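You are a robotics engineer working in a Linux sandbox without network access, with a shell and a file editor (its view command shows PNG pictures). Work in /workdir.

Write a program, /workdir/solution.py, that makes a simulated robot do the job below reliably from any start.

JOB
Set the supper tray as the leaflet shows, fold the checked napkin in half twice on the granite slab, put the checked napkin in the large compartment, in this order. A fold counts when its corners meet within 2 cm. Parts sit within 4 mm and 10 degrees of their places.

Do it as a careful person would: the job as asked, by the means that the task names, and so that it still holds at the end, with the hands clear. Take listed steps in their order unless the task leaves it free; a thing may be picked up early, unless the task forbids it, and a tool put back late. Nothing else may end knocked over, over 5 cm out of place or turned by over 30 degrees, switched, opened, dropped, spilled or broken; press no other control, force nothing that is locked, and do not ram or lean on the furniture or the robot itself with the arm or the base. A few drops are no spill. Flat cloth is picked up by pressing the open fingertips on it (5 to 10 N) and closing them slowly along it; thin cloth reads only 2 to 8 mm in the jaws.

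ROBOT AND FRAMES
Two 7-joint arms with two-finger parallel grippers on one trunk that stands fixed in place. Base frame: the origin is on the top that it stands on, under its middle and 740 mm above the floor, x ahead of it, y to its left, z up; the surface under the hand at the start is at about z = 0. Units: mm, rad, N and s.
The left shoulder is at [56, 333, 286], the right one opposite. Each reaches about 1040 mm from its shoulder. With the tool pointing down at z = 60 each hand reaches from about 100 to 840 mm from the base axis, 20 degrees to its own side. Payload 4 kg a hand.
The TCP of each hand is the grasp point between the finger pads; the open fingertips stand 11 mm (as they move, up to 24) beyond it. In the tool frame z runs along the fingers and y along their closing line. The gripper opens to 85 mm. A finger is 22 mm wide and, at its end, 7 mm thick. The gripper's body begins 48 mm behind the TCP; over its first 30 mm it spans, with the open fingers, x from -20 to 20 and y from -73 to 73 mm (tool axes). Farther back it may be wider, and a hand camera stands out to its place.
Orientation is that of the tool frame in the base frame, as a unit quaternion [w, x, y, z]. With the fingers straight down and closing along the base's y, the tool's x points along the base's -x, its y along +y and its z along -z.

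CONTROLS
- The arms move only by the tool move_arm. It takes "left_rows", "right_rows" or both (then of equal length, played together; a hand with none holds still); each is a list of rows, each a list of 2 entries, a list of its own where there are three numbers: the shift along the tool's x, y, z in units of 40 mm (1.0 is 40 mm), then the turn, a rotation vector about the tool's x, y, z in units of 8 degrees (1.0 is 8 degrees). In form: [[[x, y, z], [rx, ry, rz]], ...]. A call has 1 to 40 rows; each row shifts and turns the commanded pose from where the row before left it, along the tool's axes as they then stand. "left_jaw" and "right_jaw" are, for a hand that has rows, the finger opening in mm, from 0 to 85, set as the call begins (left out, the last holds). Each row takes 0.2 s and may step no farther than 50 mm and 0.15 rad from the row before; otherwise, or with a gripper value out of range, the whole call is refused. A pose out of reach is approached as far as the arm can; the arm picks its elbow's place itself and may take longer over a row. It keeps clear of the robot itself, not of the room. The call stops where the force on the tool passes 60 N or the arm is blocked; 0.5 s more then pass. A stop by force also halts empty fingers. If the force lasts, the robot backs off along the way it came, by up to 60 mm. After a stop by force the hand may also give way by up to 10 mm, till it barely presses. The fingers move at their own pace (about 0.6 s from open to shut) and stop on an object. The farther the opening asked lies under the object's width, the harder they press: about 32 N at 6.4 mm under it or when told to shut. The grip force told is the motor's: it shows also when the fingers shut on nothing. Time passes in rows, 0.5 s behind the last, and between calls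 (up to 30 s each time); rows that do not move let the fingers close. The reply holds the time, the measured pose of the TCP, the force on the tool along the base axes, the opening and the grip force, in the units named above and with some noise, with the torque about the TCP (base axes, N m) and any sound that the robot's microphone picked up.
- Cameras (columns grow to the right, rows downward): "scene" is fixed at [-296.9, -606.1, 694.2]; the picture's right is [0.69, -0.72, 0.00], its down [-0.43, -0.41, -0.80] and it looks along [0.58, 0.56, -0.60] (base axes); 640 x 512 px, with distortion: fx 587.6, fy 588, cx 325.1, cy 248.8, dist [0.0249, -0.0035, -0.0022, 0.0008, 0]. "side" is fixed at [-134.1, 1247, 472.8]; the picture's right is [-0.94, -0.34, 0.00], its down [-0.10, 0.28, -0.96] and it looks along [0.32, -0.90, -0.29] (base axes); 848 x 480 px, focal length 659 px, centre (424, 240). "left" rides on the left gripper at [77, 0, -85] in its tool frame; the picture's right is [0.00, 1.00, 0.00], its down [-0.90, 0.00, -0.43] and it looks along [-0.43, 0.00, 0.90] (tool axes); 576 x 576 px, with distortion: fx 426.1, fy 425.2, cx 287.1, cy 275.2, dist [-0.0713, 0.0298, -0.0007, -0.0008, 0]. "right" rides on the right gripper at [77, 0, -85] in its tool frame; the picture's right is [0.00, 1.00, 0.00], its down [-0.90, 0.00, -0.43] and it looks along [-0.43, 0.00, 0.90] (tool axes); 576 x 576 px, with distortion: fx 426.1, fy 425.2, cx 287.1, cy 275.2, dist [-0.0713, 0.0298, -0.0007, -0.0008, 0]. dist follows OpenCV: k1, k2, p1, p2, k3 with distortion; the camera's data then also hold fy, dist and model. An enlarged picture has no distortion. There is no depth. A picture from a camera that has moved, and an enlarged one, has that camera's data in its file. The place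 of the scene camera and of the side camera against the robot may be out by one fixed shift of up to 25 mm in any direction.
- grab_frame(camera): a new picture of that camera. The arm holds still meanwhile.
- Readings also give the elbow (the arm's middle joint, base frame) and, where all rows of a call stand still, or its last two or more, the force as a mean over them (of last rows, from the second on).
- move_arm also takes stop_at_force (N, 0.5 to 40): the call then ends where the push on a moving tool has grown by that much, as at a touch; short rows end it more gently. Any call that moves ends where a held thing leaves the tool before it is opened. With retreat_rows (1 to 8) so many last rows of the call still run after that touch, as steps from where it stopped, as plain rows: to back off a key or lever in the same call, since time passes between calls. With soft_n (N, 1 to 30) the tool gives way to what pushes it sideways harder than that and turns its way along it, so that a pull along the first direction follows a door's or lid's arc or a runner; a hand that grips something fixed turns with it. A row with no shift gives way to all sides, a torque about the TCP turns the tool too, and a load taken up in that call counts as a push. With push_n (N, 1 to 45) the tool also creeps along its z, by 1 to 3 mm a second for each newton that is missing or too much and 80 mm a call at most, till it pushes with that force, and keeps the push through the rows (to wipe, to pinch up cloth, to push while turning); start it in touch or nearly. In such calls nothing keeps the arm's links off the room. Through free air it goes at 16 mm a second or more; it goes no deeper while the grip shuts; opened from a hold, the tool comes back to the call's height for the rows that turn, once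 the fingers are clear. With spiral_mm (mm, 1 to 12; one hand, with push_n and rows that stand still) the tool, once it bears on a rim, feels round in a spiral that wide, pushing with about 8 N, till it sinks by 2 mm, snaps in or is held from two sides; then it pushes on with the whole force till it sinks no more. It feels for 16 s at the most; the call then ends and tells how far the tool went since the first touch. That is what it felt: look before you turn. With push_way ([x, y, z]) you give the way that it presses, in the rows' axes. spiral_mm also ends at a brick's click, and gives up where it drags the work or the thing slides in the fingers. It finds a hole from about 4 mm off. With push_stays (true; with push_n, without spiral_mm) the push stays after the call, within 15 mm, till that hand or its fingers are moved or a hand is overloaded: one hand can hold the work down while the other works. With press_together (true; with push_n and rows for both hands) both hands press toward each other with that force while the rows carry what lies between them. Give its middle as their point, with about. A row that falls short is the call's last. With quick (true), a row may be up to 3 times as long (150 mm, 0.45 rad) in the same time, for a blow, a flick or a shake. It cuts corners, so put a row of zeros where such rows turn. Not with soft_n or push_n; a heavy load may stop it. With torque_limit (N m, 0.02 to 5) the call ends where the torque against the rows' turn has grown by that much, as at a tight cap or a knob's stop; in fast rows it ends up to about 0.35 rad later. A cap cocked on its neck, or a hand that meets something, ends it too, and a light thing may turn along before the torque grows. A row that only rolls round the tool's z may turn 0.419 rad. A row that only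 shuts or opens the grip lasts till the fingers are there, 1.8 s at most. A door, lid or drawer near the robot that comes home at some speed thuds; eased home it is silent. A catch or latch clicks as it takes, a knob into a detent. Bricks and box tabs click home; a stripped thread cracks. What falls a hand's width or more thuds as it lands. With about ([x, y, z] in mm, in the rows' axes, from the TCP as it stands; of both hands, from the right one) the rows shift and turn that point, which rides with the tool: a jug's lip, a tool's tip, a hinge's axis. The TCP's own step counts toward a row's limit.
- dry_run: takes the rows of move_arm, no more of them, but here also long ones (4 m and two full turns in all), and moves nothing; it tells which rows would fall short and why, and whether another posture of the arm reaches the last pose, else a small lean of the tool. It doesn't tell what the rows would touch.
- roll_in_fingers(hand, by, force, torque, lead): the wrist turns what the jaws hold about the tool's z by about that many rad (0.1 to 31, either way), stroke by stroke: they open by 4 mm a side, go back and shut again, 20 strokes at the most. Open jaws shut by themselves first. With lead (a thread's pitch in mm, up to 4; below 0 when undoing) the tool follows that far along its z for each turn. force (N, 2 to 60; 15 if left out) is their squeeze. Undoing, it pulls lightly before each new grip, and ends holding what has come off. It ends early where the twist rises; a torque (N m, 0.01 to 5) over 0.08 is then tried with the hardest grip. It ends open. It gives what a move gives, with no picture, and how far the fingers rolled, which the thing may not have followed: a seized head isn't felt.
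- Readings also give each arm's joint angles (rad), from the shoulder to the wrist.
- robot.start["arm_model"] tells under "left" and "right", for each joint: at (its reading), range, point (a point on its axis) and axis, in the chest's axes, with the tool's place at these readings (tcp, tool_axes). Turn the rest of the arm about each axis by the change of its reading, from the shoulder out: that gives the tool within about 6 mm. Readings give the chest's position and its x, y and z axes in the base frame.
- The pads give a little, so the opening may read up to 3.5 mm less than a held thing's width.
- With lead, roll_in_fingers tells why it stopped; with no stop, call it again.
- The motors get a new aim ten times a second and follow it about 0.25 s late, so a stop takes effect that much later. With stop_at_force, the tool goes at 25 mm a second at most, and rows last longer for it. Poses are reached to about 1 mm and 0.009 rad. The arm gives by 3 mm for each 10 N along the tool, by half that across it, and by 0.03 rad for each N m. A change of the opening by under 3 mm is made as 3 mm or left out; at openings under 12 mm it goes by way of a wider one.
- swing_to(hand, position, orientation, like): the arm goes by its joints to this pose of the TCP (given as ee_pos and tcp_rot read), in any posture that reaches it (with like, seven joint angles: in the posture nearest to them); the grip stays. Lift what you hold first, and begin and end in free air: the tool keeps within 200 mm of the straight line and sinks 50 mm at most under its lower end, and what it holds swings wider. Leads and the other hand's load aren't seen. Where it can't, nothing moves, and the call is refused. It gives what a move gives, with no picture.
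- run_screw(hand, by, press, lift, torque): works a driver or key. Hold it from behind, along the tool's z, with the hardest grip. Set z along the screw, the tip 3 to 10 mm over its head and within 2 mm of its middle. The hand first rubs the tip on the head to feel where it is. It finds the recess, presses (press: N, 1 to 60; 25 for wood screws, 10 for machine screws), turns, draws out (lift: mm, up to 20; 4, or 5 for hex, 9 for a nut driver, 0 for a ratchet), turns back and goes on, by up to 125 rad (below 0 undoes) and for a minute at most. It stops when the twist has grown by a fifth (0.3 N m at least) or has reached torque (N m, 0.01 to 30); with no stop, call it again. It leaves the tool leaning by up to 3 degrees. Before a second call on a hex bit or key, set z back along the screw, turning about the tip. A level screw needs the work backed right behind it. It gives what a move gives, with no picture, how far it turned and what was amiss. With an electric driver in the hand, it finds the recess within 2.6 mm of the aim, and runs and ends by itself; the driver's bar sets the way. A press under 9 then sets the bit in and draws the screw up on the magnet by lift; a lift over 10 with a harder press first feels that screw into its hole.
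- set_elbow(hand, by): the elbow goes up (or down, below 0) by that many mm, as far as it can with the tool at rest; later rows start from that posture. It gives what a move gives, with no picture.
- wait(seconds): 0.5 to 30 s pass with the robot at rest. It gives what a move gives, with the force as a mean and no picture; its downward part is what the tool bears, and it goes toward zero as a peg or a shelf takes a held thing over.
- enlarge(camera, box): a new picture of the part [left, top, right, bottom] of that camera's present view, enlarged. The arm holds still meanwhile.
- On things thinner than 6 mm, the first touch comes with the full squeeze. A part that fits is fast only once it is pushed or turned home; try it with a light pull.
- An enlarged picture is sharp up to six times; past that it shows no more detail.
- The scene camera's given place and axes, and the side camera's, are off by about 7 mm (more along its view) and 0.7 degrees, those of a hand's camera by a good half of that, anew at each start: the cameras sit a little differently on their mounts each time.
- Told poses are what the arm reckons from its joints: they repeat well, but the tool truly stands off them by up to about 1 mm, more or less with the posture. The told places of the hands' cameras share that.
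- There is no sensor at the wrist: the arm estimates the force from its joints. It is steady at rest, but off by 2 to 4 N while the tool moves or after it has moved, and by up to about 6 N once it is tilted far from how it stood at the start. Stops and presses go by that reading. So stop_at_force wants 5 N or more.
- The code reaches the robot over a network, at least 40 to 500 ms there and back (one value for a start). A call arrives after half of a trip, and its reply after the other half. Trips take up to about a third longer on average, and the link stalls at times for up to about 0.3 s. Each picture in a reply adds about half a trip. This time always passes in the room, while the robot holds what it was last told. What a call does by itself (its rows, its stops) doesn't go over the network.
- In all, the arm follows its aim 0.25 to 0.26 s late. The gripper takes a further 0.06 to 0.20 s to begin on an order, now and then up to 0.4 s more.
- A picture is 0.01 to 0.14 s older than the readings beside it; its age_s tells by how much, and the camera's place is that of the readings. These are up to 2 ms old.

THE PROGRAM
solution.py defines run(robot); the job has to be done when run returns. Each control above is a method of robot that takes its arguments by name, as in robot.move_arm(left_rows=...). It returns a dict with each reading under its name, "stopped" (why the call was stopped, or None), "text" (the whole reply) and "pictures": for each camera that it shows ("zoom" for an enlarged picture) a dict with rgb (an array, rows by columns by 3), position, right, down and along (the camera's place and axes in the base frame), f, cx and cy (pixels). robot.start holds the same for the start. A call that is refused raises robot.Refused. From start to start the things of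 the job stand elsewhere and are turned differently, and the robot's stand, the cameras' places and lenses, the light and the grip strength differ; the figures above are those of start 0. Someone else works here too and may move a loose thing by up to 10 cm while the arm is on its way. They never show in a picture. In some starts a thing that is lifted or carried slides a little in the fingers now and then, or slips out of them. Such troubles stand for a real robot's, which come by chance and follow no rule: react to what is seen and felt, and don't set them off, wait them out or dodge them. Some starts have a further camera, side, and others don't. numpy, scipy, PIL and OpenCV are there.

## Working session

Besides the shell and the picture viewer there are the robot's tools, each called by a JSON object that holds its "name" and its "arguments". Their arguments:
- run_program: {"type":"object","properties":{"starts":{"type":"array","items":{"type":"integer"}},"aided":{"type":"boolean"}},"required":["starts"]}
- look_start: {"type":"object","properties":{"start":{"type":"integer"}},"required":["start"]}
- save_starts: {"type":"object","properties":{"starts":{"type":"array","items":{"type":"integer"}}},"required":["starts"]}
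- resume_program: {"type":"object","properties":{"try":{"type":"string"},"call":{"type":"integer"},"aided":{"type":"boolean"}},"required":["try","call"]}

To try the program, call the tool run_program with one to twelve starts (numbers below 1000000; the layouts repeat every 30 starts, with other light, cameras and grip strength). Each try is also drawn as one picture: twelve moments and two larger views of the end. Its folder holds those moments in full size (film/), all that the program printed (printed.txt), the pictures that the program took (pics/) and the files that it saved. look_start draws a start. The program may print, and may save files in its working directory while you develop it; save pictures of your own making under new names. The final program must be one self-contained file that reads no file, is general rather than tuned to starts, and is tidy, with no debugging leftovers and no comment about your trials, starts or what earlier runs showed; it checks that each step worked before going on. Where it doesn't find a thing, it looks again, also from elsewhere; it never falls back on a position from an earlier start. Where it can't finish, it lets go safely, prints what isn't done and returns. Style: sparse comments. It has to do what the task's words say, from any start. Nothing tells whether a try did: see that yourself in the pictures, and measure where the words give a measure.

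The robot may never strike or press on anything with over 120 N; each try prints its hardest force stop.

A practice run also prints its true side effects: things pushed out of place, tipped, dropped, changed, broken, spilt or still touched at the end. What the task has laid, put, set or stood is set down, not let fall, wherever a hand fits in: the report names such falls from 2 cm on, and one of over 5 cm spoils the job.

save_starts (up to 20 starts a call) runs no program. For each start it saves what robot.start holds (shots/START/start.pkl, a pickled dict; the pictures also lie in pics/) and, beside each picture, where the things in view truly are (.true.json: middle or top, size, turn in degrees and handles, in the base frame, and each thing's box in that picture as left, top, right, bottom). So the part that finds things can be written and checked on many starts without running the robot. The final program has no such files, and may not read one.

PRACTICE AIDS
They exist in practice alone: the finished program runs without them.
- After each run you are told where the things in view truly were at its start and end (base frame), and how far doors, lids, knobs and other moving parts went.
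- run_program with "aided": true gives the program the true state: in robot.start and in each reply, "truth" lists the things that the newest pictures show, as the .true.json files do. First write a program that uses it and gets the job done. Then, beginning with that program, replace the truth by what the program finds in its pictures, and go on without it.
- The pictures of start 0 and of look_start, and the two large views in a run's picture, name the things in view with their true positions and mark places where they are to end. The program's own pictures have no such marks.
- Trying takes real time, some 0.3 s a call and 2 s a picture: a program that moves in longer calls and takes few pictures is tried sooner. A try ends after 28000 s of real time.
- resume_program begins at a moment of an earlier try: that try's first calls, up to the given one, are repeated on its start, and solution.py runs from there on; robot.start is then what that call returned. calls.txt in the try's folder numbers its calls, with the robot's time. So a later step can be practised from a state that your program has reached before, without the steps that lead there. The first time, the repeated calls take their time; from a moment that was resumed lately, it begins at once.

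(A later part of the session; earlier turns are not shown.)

{"name": "run_program", "arguments": {"starts": [3601,3631,3661,3691,3721,3751,3781,3811,3841,3871,3901,3931], "aided": true}}

```text
start 3601: the program ran to its end; ended at 118 s after 43 calls; force stops 0; side effects: none; picture: runs/018_start3601/film.png
truly, at the start (base frame, mm): soup cup middle [119.0, -215.0, 34.0], turned -61.0 degrees; soup cup cover middle [304.0, -238.0, 17.0], turned -103.0 degrees; salt pot middle [503.0, -54.0, 27.0], turned 155.0 degrees; pepper pot middle [505.0, -152.0, 27.0], turned -71.0 degrees; relish dish middle [434.0, -202.0, 16.0], turned -82.0 degrees; beech soup spoon middle [233.0, -122.0, 7.0], turned -121.0 degrees; checked napkin middle [371.0, -806.0, 8.0], its own corners [[209.0, -634.0, 9.0], [202.0, -958.0, 9.0], [525.0, -972.0, 9.0], [532.0, -648.0, 9.0]], 100% lying open; granite slab top [371.0, -806.0, 8.0], turned -91.0 degrees; large compartment top [301.0, -404.0, 6.0], turned -91.0 degrees; leaflet middle [646.0, -390.0, 133.0], turned -91.0 degrees; empanada middle [422.0, 59.0, 23.0], turned -88.0 degrees; supper tray middle [357.0, -435.0, 9.0], turned -91.0 degrees; empanada middle [340.0, 60.0, 23.0], turned -97.0 degrees; walnut board middle [340.0, 60.0, 6.0], turned -91.0 degrees; white pizza box right front ear middle [468.0, 249.0, 2.0], turned to -0.0 degrees (shut 90.0, open 0.0); white pizza box inner wall middle [352.0, 198.0, 2.0], turned to 0.0 degrees (shut 90.0, open 0.0)
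truly, at the end (base frame, mm): soup cup middle [119.0, -215.0, 34.0], turned -61.0 degrees; soup cup cover middle [304.0, -238.0, 17.0], turned -103.0 degrees; salt pot middle [503.0, -54.0, 27.0], turned 155.0 degrees; pepper pot middle [505.0, -152.0, 27.0], turned -71.0 degrees; relish dish middle [434.0, -202.0, 16.0], turned -82.0 degrees; beech soup spoon middle [233.0, -122.0, 7.0], turned -121.0 degrees; checked napkin middle [404.0, -719.0, 15.0], its own corners [[252.0, -632.0, 9.0], [506.0, -658.0, 15.0], [507.0, -646.0, 9.0], [510.0, -656.0, 9.0]], 36% lying open; granite slab top [371.0, -806.0, 8.0], turned -91.0 degrees; large compartment top [301.0, -404.0, 6.0], turned -91.0 degrees; white pizza box lid middle [358.0, 609.0, 2.0], turned to 0.0 degrees (shut 90.0, open 0.0); white pizza box left lid wing middle [252.0, 614.0, 2.0], turned to 0.0 degrees (shut 90.0, open 0.0); white pizza box lid flap middle [360.0, 720.0, 2.0], turned to 0.0 degrees (shut 90.0, open 0.0); white pizza box back wall middle [356.0, 494.0, 2.0], turned to -0.0 degrees (shut 90.0, open 0.0); white pizza box left back ear middle [241.0, 495.0, 2.0], turned to 0.0 degrees (shut 90.0, open 0.0); supper tray middle [357.0, -435.0, 9.0], turned -91.0 degrees; leaflet middle [646.0, -390.0, 133.0], turned -91.0 degrees
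truly, parts that move: white pizza box right front ear turns from 90 (shut) to 0 (open) degrees: -0 at the start, -0 to -0 on the way, -0 at the end; white pizza box inner wall turns from 90 (shut) to 0 (open) degrees: 0 at the start, 0 to 0 on the way, 0 at the end; white pizza box lid turns from 90 (shut) to 0 (open) degrees: 0 at the start, 0 to 0 on the way, 0 at the end; white pizza box left lid wing turns from 90 (shut) to 0 (open) degrees: 0 at the start, 0 to 0 on the way, 0 at the end; white pizza box lid flap turns from 90 (shut) to 0 (open) degrees: 0 at the start, 0 to 0 on the way, 0 at the end; white pizza box back wall turns from 90 (shut) to 0 (open) degrees: -0 at the start, -0 to -0 on the way, -0 at the end; white pizza box left back ear turns from 90 (shut) to 0 (open) degrees: 0 at the start, 0 to 0 on the way, 0 at the end; white pizza box left side turns from 90 (shut) to 0 (open) degrees: 0 at the start, 0 to 0 on the way, 0 at the end

start 3631: the program ran to its end; ended at 104 s after 41 calls; force stops 0; side effects: none; picture: runs/018_start3631/film.png
truly, at the start (base frame, mm): soup cup middle [119.0, -215.0, 34.0], turned -61.0 degrees; soup cup cover middle [304.0, -238.0, 17.0], turned -103.0 degrees; salt pot middle [503.0, -54.0, 27.0], turned 155.0 degrees; pepper pot middle [505.0, -152.0, 27.0], turned -71.0 degrees; relish dish middle [434.0, -202.0, 16.0], turned -82.0 degrees; beech soup spoon middle [233.0, -122.0, 7.0], turned -121.0 degrees; checked napkin middle [371.0, -806.0, 8.0], its own corners [[209.0, -634.0, 9.0], [202.0, -958.0, 9.0], [525.0, -972.0, 9.0], [532.0, -648.0, 9.0]], 100% lying open; granite slab top [371.0, -806.0, 8.0], turned -91.0 degrees; large compartment top [301.0, -404.0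, 6.0], turned -91.0 degrees; supper tray middle [357.0, -435.0, 9.0], turned -91.0 degrees; empanada middle [422.0, 59.0, 23.0], turned -88.0 degrees; leaflet middle [646.0, -390.0, 133.0], turned -91.0 degrees; empanada middle [340.0, 60.0, 23.0], turned -97.0 degrees; walnut board middle [340.0, 60.0, 6.0], turned -91.0 degrees; empanada middle [258.0, 61.0, 23.0], turned -86.0 degrees; white pizza box right front ear middle [468.0, 249.0, 2.0], turned to -0.0 degrees (shut 90.0, open 0.0)
truly, at the end (base frame, mm): soup cup middle [119.0, -215.0, 34.0], turned -61.0 degrees; soup cup cover middle [304.0, -238.0, 17.0], turned -103.0 degrees; salt pot middle [503.0, -54.0, 27.0], turned 155.0 degrees; pepper pot middle [505.0, -152.0, 27.0], turned -71.0 degrees; relish dish middle [434.0, -202.0, 16.0], turned -82.0 degrees; beech soup spoon middle [233.0, -122.0, 7.0], turned -121.0 degrees; checked napkin middle [453.0, -667.0, 17.0], its own corners [[295.0, -648.0, 9.0], [525.0, -591.0, 6.0], [545.0, -650.0, 10.0], [538.0, -577.0, 1.0]], 30% lying open; granite slab top [371.0, -806.0, 8.0], turned -91.0 degrees; large compartment top [301.0, -404.0, 6.0], turned -91.0 degrees; white pizza box lid middle [358.0, 609.0, 2.0], turned to 0.0 degrees (shut 90.0, open 0.0); white pizza box left lid wing middle [252.0, 614.0, 2.0], turned to 0.0 degrees (shut 90.0, open 0.0); white pizza box lid flap middle [360.0, 720.0, 2.0], turned to 0.0 degrees (shut 90.0, open 0.0); leaflet middle [659.0, -382.0, 133.0], turned -88.0 degrees; supper tray middle [357.0, -435.0, 9.0], turned -91.0 degrees; white pizza box back wall middle [356.0, 494.0, 2.0], turned to -0.0 degrees (shut 90.0, open 0.0); white pizza box right lid wing middle [464.0, 611.0, 2.0], turned to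 0.0 degrees (shut 90.0, open 0.0)
truly, parts that move: white pizza box right front ear turns from 90 (shut) to 0 (open) degrees: -0 at the start, -0 to -0 on the way, -0 at the end; white pizza box lid turns from 90 (shut) to 0 (open) degrees: 0 at the start, 0 to 0 on the way, 0 at the end; white pizza box left lid wing turns from 90 (shut) to 0 (open) degrees: 0 at the start, 0 to 0 on the way, 0 at the end; white pizza box lid flap turns from 90 (shut) to 0 (open) degrees: 0 at the start, 0 to 0 on the way, 0 at the end; white pizza box back wall turns from 90 (shut) to 0 (open) degrees: -0 at the start, -0 to -0 on the way, -0 at the end; white pizza box right lid wing turns from 90 (shut) to 0 (open) degrees: 0 at the start, 0 to 0 on the way, 0 at the end; white pizza box left back ear turns from 90 (shut) to 0 (open) degrees: 0 at the start, 0 to 0 on the way, 0 at the end; white pizza box right back ear turns from 90 (shut) to 0 (open) degrees: 0 at the start, 0 to 0 on the way, 0 at the end

start 3661: the program ran to its end; ended at 81 s after 28 calls; force stops 0; side effects: none; picture: runs/018_start3661/film.png
truly, at the start (base frame, mm): soup cup middle [119.0, -215.0, 34.0], turned -61.0 degrees; soup cup cover middle [304.0, -238.0, 17.0], turned -103.0 degrees; salt pot middle [503.0, -54.0, 27.0], turned 155.0 degrees; pepper pot middle [505.0, -152.0, 27.0], turned -71.0 degrees; relish dish middle [434.0, -202.0, 16.0], turned -82.0 degrees; beech soup spoon middle [233.0, -122.0, 7.0], turned -121.0 degrees; checked napkin middle [371.0, -806.0, 8.0], its own corners [[209.0, -634.0, 9.0], [202.0, -958.0, 9.0], [525.0, -972.0, 9.0], [532.0, -648.0, 9.0]], 100% lying open; granite slab top [371.0, -806.0, 8.0], turned -91.0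 degrees; large compartment top [301.0, -404.0, 6.0], turned -91.0 degrees; supper tray middle [357.0, -435.0, 9.0], turned -91.0 degrees; empanada middle [422.0, 59.0, 23.0], turned -88.0 degrees; leaflet middle [646.0, -390.0, 133.0], turned -91.0 degrees; empanada middle [340.0, 60.0, 23.0], turned -97.0 degrees; walnut board middle [340.0, 60.0, 6.0], turned -91.0 degrees; empanada middle [258.0, 61.0, 23.0], turned -86.0 degrees; white pizza box right front ear middle [468.0, 249.0, 2.0], turned to -0.0 degrees (shut 90.0, open 0.0)
truly, at the end (base frame, mm): soup cup middle [119.0, -215.0, 34.0], turned -61.0 degrees; soup cup cover middle [304.0, -238.0, 17.0], turned -103.0 degrees; salt pot middle [503.0, -54.0, 27.0], turned 155.0 degrees; pepper pot middle [505.0, -152.0, 27.0], turned -71.0 degrees; relish dish middle [434.0, -202.0, 16.0], turned -82.0 degrees; beech soup spoon middle [233.0, -122.0, 7.0], turned -121.0 degrees; checked napkin middle [358.0, -677.0, 12.0], its own corners [[184.0, -630.0, 9.0], [203.0, -606.0, 14.0], [510.0, -660.0, 10.0], [499.0, -586.0, 1.0]], 47% lying open; granite slab top [371.0, -806.0, 8.0], turned -91.0 degrees; large compartment top [301.0, -404.0, 6.0], turned -91.0 degrees; white pizza box lid middle [358.0, 609.0, 2.0], turned to 0.0 degrees (shut 90.0, open 0.0); white pizza box left lid wing middle [252.0, 614.0, 2.0], turned to 0.0 degrees (shut 90.0, open 0.0); white pizza box lid flap middle [360.0, 720.0, 2.0], turned to 0.0 degrees (shut 90.0, open 0.0); white pizza box left back ear middle [241.0, 495.0, 2.0], turned to 0.0 degrees (shut 90.0, open 0.0); white pizza box right back ear middle [472.0, 491.0, 2.0], turned to 0.0 degrees (shut 90.0, open 0.0); white pizza box middle [355.0, 373.0, 2.0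], turned -1.0 degrees; supper tray middle [357.0, -435.0, 9.0], turned -91.0 degrees
truly, parts that move: white pizza box right front ear turns from 90 (shut) to 0 (open) degrees: -0 at the start, -0 to -0 on the way, -0 at the end; white pizza box lid turns from 90 (shut) to 0 (open) degrees: 0 at the start, 0 to 0 on the way, 0 at the end; white pizza box left lid wing turns from 90 (shut) to 0 (open) degrees: 0 at the start, 0 to 0 on the way, 0 at the end; white pizza box back wall turns from 90 (shut) to 0 (open) degrees: -0 at the start, -0 to -0 on the way, -0 at the end; white pizza box right lid wing turns from 90 (shut) to 0 (open) degrees: 0 at the start, 0 to 0 on the way, 0 at the end; white pizza box right back ear turns from 90 (shut) to 0 (open) degrees: 0 at the start, 0 to 0 on the way, 0 at the end; white pizza box lid flap turns from 90 (shut) to 0 (open) degrees: 0 at the start, 0 to 0 on the way, 0 at the end; white pizza box left back ear turns from 90 (shut) to 0 (open) degrees: 0 at the start, 0 to 0 on the way, 0 at the end

start 3691: the program ran to its end; ended at 87 s after 29 calls; force stops 0; side effects: none; picture: runs/018_start3691/film.png
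truly, at the start (base frame, mm): soup cup middle [119.0, -215.0, 34.0], turned -61.0 degrees; soup cup cover middle [304.0, -238.0, 17.0], turned -103.0 degrees; salt pot middle [503.0, -54.0, 27.0], turned 155.0 degrees; pepper pot middle [505.0, -152.0, 27.0], turned -71.0 degrees; relish dish middle [434.0, -202.0, 16.0], turned -82.0 degrees; beech soup spoon middle [233.0, -122.0, 7.0], turned -121.0 degrees; checked napkin middle [371.0, -806.0, 8.0], its own corners [[209.0, -634.0, 9.0], [202.0, -958.0, 9.0], [525.0, -972.0, 9.0], [532.0, -648.0, 9.0]], 100% lying open; granite slab top [371.0, -806.0, 8.0], turned -91.0 degrees; large compartment top [301.0, -404.0, 6.0], turned -91.0 degrees; supper tray middle [357.0, -435.0, 9.0], turned -91.0 degrees; leaflet middle [646.0, -390.0, 133.0], turned -91.0 degrees; empanada middle [340.0, 60.0, 23.0], turned -97.0 degrees; empanada middle [422.0, 59.0, 23.0], turned -88.0 degrees; walnut board middle [340.0, 60.0, 6.0], turned -91.0 degrees; empanada middle [258.0, 61.0, 23.0], turned -86.0 degrees; white pizza box inner wall middle [352.0, 198.0, 2.0], turned to 0.0 degrees (shut 90.0, open 0.0)
truly, at the end (base frame, mm): soup cup middle [119.0, -215.0, 34.0], turned -61.0 degrees; soup cup cover middle [304.0, -238.0, 17.0], turned -103.0 degrees; salt pot middle [503.0, -54.0, 27.0], turned 155.0 degrees; pepper pot middle [505.0, -152.0, 27.0], turned -71.0 degrees; relish dish middle [434.0, -202.0, 16.0], turned -82.0 degrees; beech soup spoon middle [233.0, -122.0, 7.0], turned -121.0 degrees; checked napkin middle [363.0, -640.0, 13.0], its own corners [[190.0, -603.0, 9.0], [203.0, -573.0, 2.0], [501.0, -648.0, 9.0], [511.0, -578.0, 1.0]], 43% lying open; granite slab top [371.0, -806.0, 8.0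], turned -91.0 degrees; large compartment top [301.0, -404.0, 6.0], turned -91.0 degrees; white pizza box lid middle [358.0, 609.0, 2.0], turned to 0.0 degrees (shut 90.0, open 0.0); white pizza box left lid wing middle [252.0, 614.0, 2.0], turned to 0.0 degrees (shut 90.0, open 0.0); white pizza box lid flap middle [360.0, 720.0, 2.0], turned to 0.0 degrees (shut 90.0, open 0.0); white pizza box right lid wing middle [464.0, 611.0, 2.0], turned to 0.0 degrees (shut 90.0, open 0.0); white pizza box back wall middle [356.0, 494.0, 2.0], turned to -0.0 degrees (shut 90.0, open 0.0); white pizza box left back ear middle [241.0, 495.0, 2.0], turned to 0.0 degrees (shut 90.0, open 0.0); white pizza box right back ear middle [472.0, 491.0, 2.0], turned to 0.0 degrees (shut 90.0, open 0.0)
truly, parts that move: white pizza box inner wall turns from 90 (shut) to 0 (open) degrees: 0 at the start, 0 to 0 on the way, 0 at the end; white pizza box lid turns from 90 (shut) to 0 (open) degrees: 0 at the start, 0 to 0 on the way, 0 at the end; white pizza box left lid wing turns from 90 (shut) to 0 (open) degrees: 0 at the start, 0 to 0 on the way, 0 at the end; white pizza box lid flap turns from 90 (shut) to 0 (open) degrees: 0 at the start, 0 to 0 on the way, 0 at the end; white pizza box right lid wing turns from 90 (shut) to 0 (open) degrees: 0 at the start, 0 to 0 on the way, 0 at the end; white pizza box back wall turns from 90 (shut) to 0 (open) degrees: -0 at the start, -0 to -0 on the way, -0 at the end; white pizza box left back ear turns from 90 (shut) to 0 (open) degrees: 0 at the start, 0 to 0 on the way, 0 at the end; white pizza box right back ear turns from 90 (shut) to 0 (open) degrees: 0 at the start, 0 to 0 on the way, 0 at the end

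start 3721: the program ran to its end; ended at 91 s after 30 calls; force stops 0; side effects: none; picture: runs/018_start3721/film.png
truly, at the start (base frame, mm): soup cup middle [119.0, -215.0, 34.0], turned -61.0 degrees; soup cup cover middle [304.0, -238.0, 17.0], turned -103.0 degrees; salt pot middle [503.0, -54.0, 27.0], turned 155.0 degrees; pepper pot middle [505.0, -152.0, 27.0], turned -71.0 degrees; relish dish middle [434.0, -202.0, 16.0], turned -82.0 degrees; beech soup spoon middle [233.0, -122.0, 7.0], turned -121.0 degrees; checked napkin middle [371.0, -806.0, 8.0], its own corners [[209.0, -634.0, 9.0], [202.0, -958.0, 9.0], [525.0, -972.0, 9.0], [532.0, -648.0, 9.0]], 100% lying open; granite slab top [371.0, -806.0, 8.0], turned -91.0 degrees; large compartment top [301.0, -404.0, 6.0], turned -91.0 degrees; empanada middle [422.0, 59.0, 23.0], turned -88.0 degrees; supper tray middle [357.0, -435.0, 9.0], turned -91.0 degrees; empanada middle [340.0, 60.0, 23.0], turned -97.0 degrees; walnut board middle [340.0, 60.0, 6.0], turned -91.0 degrees; leaflet middle [646.0, -390.0, 133.0], turned -91.0 degrees; empanada middle [258.0, 61.0, 23.0], turned -86.0 degrees; white pizza box right front ear middle [468.0, 249.0, 2.0], turned to -0.0 degrees (shut 90.0, open 0.0)
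truly, at the end (base frame, mm): soup cup middle [119.0, -215.0, 34.0], turned -61.0 degrees; soup cup cover middle [304.0, -238.0, 17.0], turned -103.0 degrees; salt pot middle [503.0, -54.0, 27.0], turned 155.0 degrees; pepper pot middle [505.0, -152.0, 27.0], turned -71.0 degrees; relish dish middle [434.0, -202.0, 16.0], turned -82.0 degrees; beech soup spoon middle [233.0, -122.0, 7.0], turned -121.0 degrees; checked napkin middle [357.0, -698.0, 12.0], its own corners [[215.0, -589.0, 8.0], [270.0, -656.0, 10.0], [474.0, -754.0, 9.0], [527.0, -675.0, 9.0]], 46% lying open; granite slab top [371.0, -806.0, 8.0], turned -91.0 degrees; large compartment top [301.0, -404.0, 6.0], turned -91.0 degrees; white pizza box lid middle [358.0, 609.0, 2.0], turned to 0.0 degrees (shut 90.0, open 0.0); white pizza box left lid wing middle [252.0, 614.0, 2.0], turned to 0.0 degrees (shut 90.0, open 0.0); white pizza box lid flap middle [360.0, 720.0, 2.0], turned to 0.0 degrees (shut 90.0, open 0.0); white pizza box back wall middle [356.0, 494.0, 2.0], turned to -0.0 degrees (shut 90.0, open 0.0); white pizza box left back ear middle [241.0, 495.0, 2.0], turned to 0.0 degrees (shut 90.0, open 0.0); white pizza box middle [355.0, 373.0, 2.0], turned -1.0 degrees; white pizza box left side middle [239.0, 375.0, 2.0], turned to 0.0 degrees (shut 90.0, open 0.0)
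truly, parts that move: white pizza box right front ear turns from 90 (shut) to 0 (open) degrees: -0 at the start, -0 to -0 on the way, -0 at the end; white pizza box lid turns from 90 (shut) to 0 (open) degrees: 0 at the start, 0 to 0 on the way, 0 at the end; white pizza box left lid wing turns from 90 (shut) to 0 (open) degrees: 0 at the start, 0 to 0 on the way, 0 at the end; white pizza box lid flap turns from 90 (shut) to 0 (open) degrees: 0 at the start, 0 to 0 on the way, 0 at the end; white pizza box back wall turns from 90 (shut) to 0 (open) degrees: -0 at the start, -0 to -0 on the way, -0 at the end; white pizza box left back ear turns from 90 (shut) to 0 (open) degrees: 0 at the start, 0 to 0 on the way, 0 at the end; white pizza box left side turns from 90 (shut) to 0 (open) degrees: 0 at the start, 0 to 0 on the way, 0 at the end

start 3751: the program ran to its end; ended at 119 s after 43 calls; force stops 0; side effects: none; picture: runs/018_start3751/film.png
truly, at the start (base frame, mm): soup cup middle [119.0, -215.0, 34.0], turned -61.0 degrees; soup cup cover middle [304.0, -238.0, 17.0], turned -103.0 degrees; salt pot middle [503.0, -54.0, 27.0], turned 155.0 degrees; pepper pot middle [505.0, -152.0, 27.0], turned -71.0 degrees; relish dish middle [434.0, -202.0, 16.0], turned -82.0 degrees; beech soup spoon middle [233.0, -122.0, 7.0], turned -121.0 degrees; checked napkin middle [371.0, -806.0, 8.0], its own corners [[209.0, -634.0, 9.0], [202.0, -958.0, 9.0], [525.0, -972.0, 9.0], [532.0, -648.0, 9.0]], 100% lying open; granite slab top [371.0, -806.0, 8.0], turned -91.0 degrees; large compartment top [301.0, -404.0, 6.0], turned -91.0 degrees; supper tray middle [357.0, -435.0, 9.0], turned -91.0 degrees; leaflet middle [646.0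, -390.0, 133.0], turned -91.0 degrees; empanada middle [422.0, 59.0, 23.0], turned -88.0 degrees; empanada middle [340.0, 60.0, 23.0], turned -97.0 degrees; walnut board middle [340.0, 60.0, 6.0], turned -91.0 degrees; white pizza box right front ear middle [468.0, 249.0, 2.0], turned to -0.0 degrees (shut 90.0, open 0.0); empanada middle [258.0, 61.0, 23.0], turned -86.0 degrees
truly, at the end (base frame, mm): soup cup middle [119.0, -215.0, 34.0], turned -61.0 degrees; soup cup cover middle [304.0, -238.0, 17.0], turned -103.0 degrees; salt pot middle [503.0, -54.0, 27.0], turned 155.0 degrees; pepper pot middle [505.0, -152.0, 27.0], turned -71.0 degrees; relish dish middle [434.0, -202.0, 16.0], turned -82.0 degrees; beech soup spoon middle [233.0, -122.0, 7.0], turned -121.0 degrees; checked napkin middle [424.0, -705.0, 15.0], its own corners [[291.0, -632.0, 10.0], [540.0, -658.0, 17.0], [526.0, -628.0, 9.0], [529.0, -666.0, 9.0]], 36% lying open; granite slab top [371.0, -806.0, 8.0], turned -91.0 degrees; large compartment top [301.0, -404.0, 6.0], turned -91.0 degrees; supper tray middle [357.0, -435.0, 9.0], turned -91.0 degrees; leaflet middle [646.0, -390.0, 133.0], turned -91.0 degrees
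truly, parts that move: white pizza box right front ear turns from 90 (shut) to 0 (open) degrees: -0 at the start, -0 to -0 on the way, -0 at the end

start 3781: the program ran to its end; ended at 114 s after 44 calls; force stops 0; side effects: none; picture: runs/018_start3781/film.png
truly, at the start (base frame, mm): soup cup middle [119.0, -215.0, 34.0], turned -61.0 degrees; soup cup cover middle [304.0, -238.0, 17.0], turned -103.0 degrees; salt pot middle [503.0, -54.0, 27.0], turned 155.0 degrees; pepper pot middle [505.0, -152.0, 27.0], turned -71.0 degrees; relish dish middle [434.0, -202.0, 16.0], turned -82.0 degrees; beech soup spoon middle [233.0, -122.0, 7.0], turned -121.0 degrees; checked napkin middle [371.0, -806.0, 8.0], its own corners [[209.0, -634.0, 9.0], [202.0, -958.0, 9.0], [525.0, -972.0, 9.0], [532.0, -648.0, 9.0]], 100% lying open; granite slab top [371.0, -806.0, 8.0], turned -91.0 degrees; large compartment top [301.0, -404.0, 6.0], turned -91.0 degrees; leaflet middle [646.0, -390.0, 133.0], turned -91.0 degrees; supper tray middle [357.0, -435.0, 9.0], turned -91.0 degrees; empanada middle [422.0, 59.0, 23.0], turned -88.0 degrees; empanada middle [340.0, 60.0, 23.0], turned -97.0 degrees; walnut board middle [340.0, 60.0, 6.0], turned -91.0 degrees; empanada middle [258.0, 61.0, 23.0], turned -86.0 degrees; white pizza box inner wall middle [352.0, 198.0, 2.0], turned to 0.0 degrees (shut 90.0, open 0.0)
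truly, at the end (base frame, mm): soup cup middle [119.0, -215.0, 34.0], turned -61.0 degrees; soup cup cover middle [304.0, -238.0, 17.0], turned -103.0 degrees; salt pot middle [503.0, -54.0, 27.0], turned 155.0 degrees; pepper pot middle [505.0, -152.0, 27.0], turned -71.0 degrees; relish dish middle [434.0, -202.0, 16.0], turned -82.0 degrees; beech soup spoon middle [233.0, -122.0, 7.0], turned -121.0 degrees; checked napkin middle [469.0, -623.0, 18.0], its own corners [[342.0, -640.0, 15.0], [533.0, -570.0, 50.0], [540.0, -603.0, 10.0], [527.0, -580.0, 1.0]], 22% lying open; granite slab top [371.0, -806.0, 8.0], turned -91.0 degrees; large compartment top [301.0, -404.0, 6.0], turned -91.0 degrees; white pizza box lid middle [358.0, 609.0, 2.0], turned to 0.0 degrees (shut 90.0, open 0.0); white pizza box lid flap middle [360.0, 720.0, 2.0], turned to 0.0 degrees (shut 90.0, open 0.0); leaflet middle [646.0, -390.0, 133.0], turned -91.0 degrees; white pizza box back wall middle [356.0, 494.0, 2.0], turned to -0.0 degrees (shut 90.0, open 0.0); supper tray middle [357.0, -435.0, 9.0], turned -91.0 degrees; white pizza box right lid wing middle [464.0, 611.0, 2.0], turned to 0.0 degrees (shut 90.0, open 0.0); white pizza box right back ear middle [472.0, 491.0, 2.0], turned to 0.0 degrees (shut 90.0, open 0.0)
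truly, parts that move: white pizza box inner wall turns from 90 (shut) to 0 (open) degrees: 0 at the start, 0 to 0 on the way, 0 at the end; white pizza box lid turns from 90 (shut) to 0 (open) degrees: 0 at the start, 0 to 0 on the way, 0 at the end; white pizza box lid flap turns from 90 (shut) to 0 (open) degrees: 0 at the start, 0 to 0 on the way, 0 at the end; white pizza box back wall turns from 90 (shut) to 0 (open) degrees: -0 at the start, -0 to -0 on the way, -0 at the end; white pizza box right lid wing turns from 90 (shut) to 0 (open) degrees: 0 at the start, 0 to 0 on the way, 0 at the end; white pizza box right back ear turns from 90 (shut) to 0 (open) degrees: 0 at the start, 0 to 0 on the way, 0 at the end; white pizza box left side turns from 90 (shut) to 0 (open) degrees: 0 at the start, 0 to 0 on the way, 0 at the end

start 3811: the program ran to its end; ended at 122 s after 45 calls; force stops 0; side effects: none; picture: runs/018_start3811/film.png
truly, at the start (base frame, mm): soup cup middle [119.0, -215.0, 34.0], turned -61.0 degrees; soup cup cover middle [304.0, -238.0, 17.0], turned -103.0 degrees; salt pot middle [503.0, -54.0, 27.0], turned 155.0 degrees; pepper pot middle [505.0, -152.0, 27.0], turned -71.0 degrees; relish dish middle [434.0, -202.0, 16.0], turned -82.0 degrees; beech soup spoon middle [233.0, -122.0, 7.0], turned -121.0 degrees; checked napkin middle [371.0, -806.0, 8.0], its own corners [[209.0, -634.0, 9.0], [202.0, -958.0, 9.0], [525.0, -972.0, 9.0], [532.0, -648.0, 9.0]], 100% lying open; granite slab top [371.0, -806.0, 8.0], turned -91.0 degrees; large compartment top [301.0, -404.0, 6.0], turned -91.0 degrees; supper tray middle [357.0, -435.0, 9.0], turned -91.0 degrees; leaflet middle [646.0, -390.0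, 133.0], turned -91.0 degrees; empanada middle [422.0, 59.0, 23.0], turned -88.0 degrees; empanada middle [340.0, 60.0, 23.0], turned -97.0 degrees; walnut board middle [340.0, 60.0, 6.0], turned -91.0 degrees; empanada middle [258.0, 61.0, 23.0], turned -86.0 degrees; white pizza box right front ear middle [468.0, 249.0, 2.0], turned to -0.0 degrees (shut 90.0, open 0.0)
truly, at the end (base frame, mm): soup cup middle [119.0, -215.0, 34.0], turned -61.0 degrees; soup cup cover middle [304.0, -238.0, 17.0], turned -103.0 degrees; salt pot middle [503.0, -54.0, 27.0], turned 155.0 degrees; pepper pot middle [505.0, -152.0, 27.0], turned -71.0 degrees; relish dish middle [434.0, -202.0, 16.0], turned -82.0 degrees; beech soup spoon middle [233.0, -122.0, 7.0], turned -121.0 degrees; checked napkin middle [410.0, -724.0, 13.0], its own corners [[290.0, -608.0, 9.0], [486.0, -676.0, 39.0], [514.0, -652.0, 9.0], [519.0, -660.0, 9.0]], 38% lying open; granite slab top [371.0, -806.0, 8.0], turned -91.0 degrees; large compartment top [301.0, -404.0, 6.0], turned -91.0 degrees; white pizza box lid middle [358.0, 609.0, 2.0], turned to 0.0 degrees (shut 90.0, open 0.0); white pizza box lid flap middle [360.0, 720.0, 2.0], turned to 0.0 degrees (shut 90.0, open 0.0); white pizza box back wall middle [356.0, 494.0, 2.0], turned to -0.0 degrees (shut 90.0, open 0.0); white pizza box right lid wing middle [464.0, 611.0, 2.0], turned to 0.0 degrees (shut 90.0, open 0.0); supper tray middle [357.0, -435.0, 9.0], turned -91.0 degrees; white pizza box right back ear middle [472.0, 491.0, 2.0], turned to 0.0 degrees (shut 90.0, open 0.0); leaflet middle [646.0, -390.0, 133.0], turned -91.0 degrees
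truly, parts that move: white pizza box right front ear turns from 90 (shut) to 0 (open) degrees: -0 at the start, -0 to -0 on the way, -0 at the end; white pizza box lid turns from 90 (shut) to 0 (open) degrees: 0 at the start, 0 to 0 on the way, 0 at the end; white pizza box lid flap turns from 90 (shut) to 0 (open) degrees: 0 at the start, 0 to 0 on the way, 0 at the end; white pizza box back wall turns from 90 (shut) to 0 (open) degrees: -0 at the start, -0 to -0 on the way, -0 at the end; white pizza box right lid wing turns from 90 (shut) to 0 (open) degrees: 0 at the start, 0 to 0 on the way, 0 at the end; white pizza box right back ear turns from 90 (shut) to 0 (open) degrees: 0 at the start, 0 to 0 on the way, 0 at the end; white pizza box left side turns from 90 (shut) to 0 (open) degrees: 0 at the start, 0 to 0 on the way, 0 at the end

start 3841: the program ran to its end; ended at 72 s after 27 calls; force stops 0; side effects: none; picture: runs/018_start3841/film.png
truly, at the start (base frame, mm): soup cup middle [119.0, -215.0, 34.0], turned -61.0 degrees; soup cup cover middle [304.0, -238.0, 17.0], turned -103.0 degrees; salt pot middle [503.0, -54.0, 27.0], turned 155.0 degrees; pepper pot middle [505.0, -152.0, 27.0], turned -71.0 degrees; relish dish middle [434.0, -202.0, 16.0], turned -82.0 degrees; beech soup spoon middle [233.0, -122.0, 7.0], turned -121.0 degrees; checked napkin middle [371.0, -806.0, 8.0], its own corners [[209.0, -634.0, 9.0], [202.0, -958.0, 9.0], [525.0, -972.0, 9.0], [532.0, -648.0, 9.0]], 100% lying open; granite slab top [371.0, -806.0, 8.0], turned -91.0 degrees; large compartment top [301.0, -404.0, 6.0], turned -91.0 degrees; empanada middle [422.0, 59.0, 23.0], turned -88.0 degrees; empanada middle [340.0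, 60.0, 23.0], turned -97.0 degrees; walnut board middle [340.0, 60.0, 6.0], turned -91.0 degrees; supper tray middle [357.0, -435.0, 9.0], turned -91.0 degrees; empanada middle [258.0, 61.0, 23.0], turned -86.0 degrees; leaflet middle [646.0, -390.0, 133.0], turned -91.0 degrees; white pizza box inner wall middle [352.0, 198.0, 2.0], turned to 0.0 degrees (shut 90.0, open 0.0)
truly, at the end (base frame, mm): soup cup middle [119.0, -215.0, 34.0], turned -61.0 degrees; soup cup cover middle [304.0, -238.0, 17.0], turned -103.0 degrees; salt pot middle [503.0, -54.0, 27.0], turned 155.0 degrees; pepper pot middle [505.0, -152.0, 27.0], turned -71.0 degrees; relish dish middle [434.0, -202.0, 16.0], turned -82.0 degrees; beech soup spoon middle [233.0, -122.0, 7.0], turned -121.0 degrees; checked napkin middle [370.0, -685.0, 12.0], its own corners [[198.0, -667.0, 9.0], [198.0, -624.0, 9.0], [497.0, -670.0, 9.0], [512.0, -597.0, 6.0]], 49% lying open; granite slab top [371.0, -806.0, 8.0], turned -91.0 degrees; large compartment top [301.0, -404.0, 6.0], turned -91.0 degrees; white pizza box lid middle [358.0, 609.0, 2.0], turned to 0.0 degrees (shut 90.0, open 0.0); white pizza box left lid wing middle [252.0, 614.0, 2.0], turned to 0.0 degrees (shut 90.0, open 0.0); white pizza box lid flap middle [360.0, 720.0, 2.0], turned to 0.0 degrees (shut 90.0, open 0.0); white pizza box back wall middle [356.0, 494.0, 2.0], turned to -0.0 degrees (shut 90.0, open 0.0); white pizza box left back ear middle [241.0, 495.0, 2.0], turned to 0.0 degrees (shut 90.0, open 0.0); white pizza box middle [355.0, 373.0, 2.0], turned -1.0 degrees; white pizza box left side middle [239.0, 375.0, 2.0], turned to 0.0 degrees (shut 90.0, open 0.0)
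truly, parts that move: white pizza box inner wall turns from 90 (shut) to 0 (open) degrees: 0 at the start, 0 to 0 on the way, 0 at the end; white pizza box lid turns from 90 (shut) to 0 (open) degrees: 0 at the start, 0 to 0 on the way, 0 at the end; white pizza box left lid wing turns from 90 (shut) to 0 (open) degrees: 0 at the start, 0 to 0 on the way, 0 at the end; white pizza box lid flap turns from 90 (shut) to 0 (open) degrees: 0 at the start, 0 to 0 on the way, 0 at the end; white pizza box back wall turns from 90 (shut) to 0 (open) degrees: -0 at the start, -0 to -0 on the way, -0 at the end; white pizza box left back ear turns from 90 (shut) to 0 (open) degrees: 0 at the start, 0 to 0 on the way, 0 at the end; white pizza box left side turns from 90 (shut) to 0 (open) degrees: 0 at the start, 0 to 0 on the way, 0 at the end

start 3871: the program ran to its end; ended at 120 s after 44 calls; force stops 0; side effects: none; picture: runs/018_start3871/film.png
truly, at the start (base frame, mm): soup cup middle [119.0, -215.0, 34.0], turned -61.0 degrees; soup cup cover middle [304.0, -238.0, 17.0], turned -103.0 degrees; salt pot middle [503.0, -54.0, 27.0], turned 155.0 degrees; pepper pot middle [505.0, -152.0, 27.0], turned -71.0 degrees; relish dish middle [434.0, -202.0, 16.0], turned -82.0 degrees; beech soup spoon middle [233.0, -122.0, 7.0], turned -121.0 degrees; checked napkin middle [371.0, -806.0, 8.0], its own corners [[209.0, -634.0, 9.0], [202.0, -958.0, 9.0], [525.0, -972.0, 9.0], [532.0, -648.0, 9.0]], 100% lying open; granite slab top [371.0, -806.0, 8.0], turned -91.0 degrees; large compartment top [301.0, -404.0, 6.0], turned -91.0 degrees; empanada middle [422.0, 59.0, 23.0], turned -88.0 degrees; empanada middle [340.0, 60.0, 23.0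], turned -97.0 degrees; leaflet middle [646.0, -390.0, 133.0], turned -91.0 degrees; walnut board middle [340.0, 60.0, 6.0], turned -91.0 degrees; empanada middle [258.0, 61.0, 23.0], turned -86.0 degrees; supper tray middle [357.0, -435.0, 9.0], turned -91.0 degrees; white pizza box inner wall middle [352.0, 198.0, 2.0], turned to 0.0 degrees (shut 90.0, open 0.0)
truly, at the end (base frame, mm): soup cup middle [119.0, -215.0, 34.0], turned -61.0 degrees; soup cup cover middle [304.0, -238.0, 17.0], turned -103.0 degrees; salt pot middle [503.0, -54.0, 27.0], turned 155.0 degrees; pepper pot middle [505.0, -152.0, 27.0], turned -71.0 degrees; relish dish middle [434.0, -202.0, 16.0], turned -82.0 degrees; beech soup spoon middle [233.0, -122.0, 7.0], turned -121.0 degrees; checked napkin middle [436.0, -670.0, 16.0], its own corners [[478.0, -580.0, 9.0], [466.0, -578.0, 22.0], [496.0, -679.0, 9.0], [482.0, -579.0, 1.0]], 26% lying open; granite slab top [371.0, -806.0, 8.0], turned -91.0 degrees; large compartment top [301.0, -404.0, 6.0], turned -91.0 degrees; white pizza box lid middle [358.0, 609.0, 2.0], turned to 0.0 degrees (shut 90.0, open 0.0); white pizza box left lid wing middle [252.0, 614.0, 2.0], turned to 0.0 degrees (shut 90.0, open 0.0); white pizza box lid flap middle [360.0, 720.0, 2.0], turned to 0.0 degrees (shut 90.0, open 0.0); supper tray middle [357.0, -435.0, 9.0], turned -91.0 degrees; white pizza box back wall middle [356.0, 494.0, 2.0], turned to -0.0 degrees (shut 90.0, open 0.0); white pizza box right lid wing middle [464.0, 611.0, 2.0], turned to 0.0 degrees (shut 90.0, open 0.0); leaflet middle [646.0, -390.0, 133.0], turned -91.0 degrees
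truly, parts that move: white pizza box inner wall turns from 90 (shut) to 0 (open) degrees: 0 at the start, 0 to 0 on the way, 0 at the end; white pizza box lid turns from 90 (shut) to 0 (open) degrees: 0 at the start, 0 to 0 on the way, 0 at the end; white pizza box left lid wing turns from 90 (shut) to 0 (open) degrees: 0 at the start, 0 to 0 on the way, 0 at the end; white pizza box lid flap turns from 90 (shut) to 0 (open) degrees: 0 at the start, 0 to 0 on the way, 0 at the end; white pizza box back wall turns from 90 (shut) to 0 (open) degrees: -0 at the start, -0 to -0 on the way, -0 at the end; white pizza box left back ear turns from 90 (shut) to 0 (open) degrees: 0 at the start, 0 to 0 on the way, 0 at the end; white pizza box left side turns from 90 (shut) to 0 (open) degrees: 0 at the start, 0 to 0 on the way, 0 at the end; white pizza box right lid wing turns from 90 (shut) to 0 (open) degrees: 0 at the start, 0 to 0 on the way, 0 at the end

start 3901: the program ran to its end; ended at 115 s after 45 calls; force stops 0; side effects: none; picture: runs/018_start3901/film.png
truly, at the start (base frame, mm): soup cup middle [119.0, -215.0, 34.0], turned -61.0 degrees; soup cup cover middle [304.0, -238.0, 17.0], turned -103.0 degrees; salt pot middle [503.0, -54.0, 27.0], turned 155.0 degrees; pepper pot middle [505.0, -152.0, 27.0], turned -71.0 degrees; relish dish middle [434.0, -202.0, 16.0], turned -82.0 degrees; beech soup spoon middle [233.0, -122.0, 7.0], turned -121.0 degrees; checked napkin middle [371.0, -806.0, 8.0], its own corners [[209.0, -634.0, 9.0], [202.0, -958.0, 9.0], [525.0, -972.0, 9.0], [532.0, -648.0, 9.0]], 100% lying open; granite slab top [371.0, -806.0, 8.0], turned -91.0 degrees; large compartment top [301.0, -404.0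, 6.0], turned -91.0 degrees; supper tray middle [357.0, -435.0, 9.0], turned -91.0 degrees; empanada middle [422.0, 59.0, 23.0], turned -88.0 degrees; leaflet middle [646.0, -390.0, 133.0], turned -91.0 degrees; empanada middle [340.0, 60.0, 23.0], turned -97.0 degrees; walnut board middle [340.0, 60.0, 6.0], turned -91.0 degrees; empanada middle [258.0, 61.0, 23.0], turned -86.0 degrees; white pizza box right front ear middle [468.0, 249.0, 2.0], turned to -0.0 degrees (shut 90.0, open 0.0)
truly, at the end (base frame, mm): soup cup middle [119.0, -215.0, 34.0], turned -61.0 degrees; soup cup cover middle [304.0, -238.0, 17.0], turned -103.0 degrees; salt pot middle [503.0, -54.0, 27.0], turned 155.0 degrees; pepper pot middle [505.0, -152.0, 27.0], turned -71.0 degrees; relish dish middle [434.0, -202.0, 16.0], turned -82.0 degrees; beech soup spoon middle [233.0, -122.0, 7.0], turned -121.0 degrees; checked napkin middle [415.0, -723.0, 14.0], its own corners [[429.0, -643.0, 19.0], [451.0, -646.0, 26.0], [489.0, -641.0, 9.0], [494.0, -655.0, 9.0]], 27% lying open; granite slab top [371.0, -806.0, 8.0], turned -91.0 degrees; large compartment top [301.0, -404.0, 6.0], turned -91.0 degrees; white pizza box lid middle [358.0, 609.0, 2.0], turned to 0.0 degrees (shut 90.0, open 0.0); white pizza box left lid wing middle [252.0, 614.0, 2.0], turned to 0.0 degrees (shut 90.0, open 0.0); white pizza box lid flap middle [360.0, 720.0, 2.0], turned to 0.0 degrees (shut 90.0, open 0.0); white pizza box back wall middle [356.0, 494.0, 2.0], turned to -0.0 degrees (shut 90.0, open 0.0); white pizza box left back ear middle [241.0, 495.0, 2.0], turned to 0.0 degrees (shut 90.0, open 0.0); supper tray middle [357.0, -435.0, 9.0], turned -91.0 degrees; leaflet middle [646.0, -390.0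, 133.0], turned -91.0 degrees
truly, parts that move: white pizza box right front ear turns from 90 (shut) to 0 (open) degrees: -0 at the start, -0 to -0 on the way, -0 at the end; white pizza box lid turns from 90 (shut) to 0 (open) degrees: 0 at the start, 0 to 0 on the way, 0 at the end; white pizza box left lid wing turns from 90 (shut) to 0 (open) degrees: 0 at the start, 0 to 0 on the way, 0 at the end; white pizza box back wall turns from 90 (shut) to 0 (open) degrees: -0 at the start, -0 to -0 on the way, -0 at the end; white pizza box right lid wing turns from 90 (shut) to 0 (open) degrees: 0 at the start, 0 to 0 on the way, 0 at the end; white pizza box right back ear turns from 90 (shut) to 0 (open) degrees: 0 at the start, 0 to 0 on the way, 0 at the end; white pizza box lid flap turns from 90 (shut) to 0 (open) degrees: 0 at the start, 0 to 0 on the way, 0 at the end; white pizza box left back ear turns from 90 (shut) to 0 (open) degrees: 0 at the start, 0 to 0 on the way, 0 at the end

start 3931: the program ran to its end; ended at 103 s after 41 calls; force stops 0; side effects: none; picture: runs/018_start3931/film.png
truly, at the start (base frame, mm): soup cup middle [119.0, -215.0, 34.0], turned -61.0 degrees; soup cup cover middle [304.0, -238.0, 17.0], turned -103.0 degrees; salt pot middle [503.0, -54.0, 27.0], turned 155.0 degrees; pepper pot middle [505.0, -152.0, 27.0], turned -71.0 degrees; relish dish middle [434.0, -202.0, 16.0], turned -82.0 degrees; beech soup spoon middle [233.0, -122.0, 7.0], turned -121.0 degrees; checked napkin middle [371.0, -806.0, 8.0], its own corners [[209.0, -634.0, 9.0], [202.0, -958.0, 9.0], [525.0, -972.0, 9.0], [532.0, -648.0, 9.0]], 100% lying open; granite slab top [371.0, -806.0, 8.0], turned -91.0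 degrees; large compartment top [301.0, -404.0, 6.0], turned -91.0 degrees; empanada middle [422.0, 59.0, 23.0], turned -88.0 degrees; supper tray middle [357.0, -435.0, 9.0], turned -91.0 degrees; empanada middle [340.0, 60.0, 23.0], turned -97.0 degrees; walnut board middle [340.0, 60.0, 6.0], turned -91.0 degrees; leaflet middle [646.0, -390.0, 133.0], turned -91.0 degrees; white pizza box right front ear middle [468.0, 249.0, 2.0], turned to -0.0 degrees (shut 90.0, open 0.0); white pizza box inner wall middle [352.0, 198.0, 2.0], turned to 0.0 degrees (shut 90.0, open 0.0)
truly, at the end (base frame, mm): soup cup middle [119.0, -215.0, 34.0], turned -61.0 degrees; soup cup cover middle [304.0, -238.0, 17.0], turned -103.0 degrees; salt pot middle [503.0, -54.0, 27.0], turned 155.0 degrees; pepper pot middle [505.0, -152.0, 27.0], turned -71.0 degrees; relish dish middle [434.0, -202.0, 16.0], turned -82.0 degrees; beech soup spoon middle [233.0, -122.0, 7.0], turned -121.0 degrees; checked napkin middle [408.0, -712.0, 16.0], its own corners [[263.0, -631.0, 9.0], [496.0, -648.0, 25.0], [511.0, -693.0, 10.0], [511.0, -633.0, 9.0]], 34% lying open; granite slab top [371.0, -806.0, 8.0], turned -91.0 degrees; large compartment top [301.0, -404.0, 6.0], turned -91.0 degrees; white pizza box lid middle [358.0, 609.0, 2.0], turned to 0.0 degrees (shut 90.0, open 0.0); white pizza box left lid wing middle [252.0, 614.0, 2.0], turned to 0.0 degrees (shut 90.0, open 0.0); white pizza box lid flap middle [360.0, 720.0, 2.0], turned to 0.0 degrees (shut 90.0, open 0.0); white pizza box back wall middle [356.0, 494.0, 2.0], turned to -0.0 degrees (shut 90.0, open 0.0); white pizza box right lid wing middle [464.0, 611.0, 2.0], turned to 0.0 degrees (shut 90.0, open 0.0); supper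 tray middle [357.0, -435.0, 9.0], turned -91.0 degrees; leaflet middle [646.0, -390.0, 133.0], turned -91.0 degrees
truly, parts that move: white pizza box right front ear turns from 90 (shut) to 0 (open) degrees: -0 at the start, -0 to -0 on the way, -0 at the end; white pizza box inner wall turns from 90 (shut) to 0 (open) degrees: 0 at the start, 0 to 0 on the way, 0 at the end; white pizza box lid turns from 90 (shut) to 0 (open) degrees: 0 at the start, 0 to 0 on the way, 0 at the end; white pizza box left lid wing turns from 90 (shut) to 0 (open) degrees: 0 at the start, 0 to 0 on the way, 0 at the end; white pizza box lid flap turns from 90 (shut) to 0 (open) degrees: 0 at the start, 0 to 0 on the way, 0 at the end; white pizza box back wall turns from 90 (shut) to 0 (open) degrees: -0 at the start, -0 to -0 on the way, -0 at the end; white pizza box right lid wing turns from 90 (shut) to 0 (open) degrees: 0 at the start, 0 to 0 on the way, 0 at the end; white pizza box left side turns from 90 (shut) to 0 (open) degrees: 0 at the start, 0 to 0 on the way, 0 at the end
```

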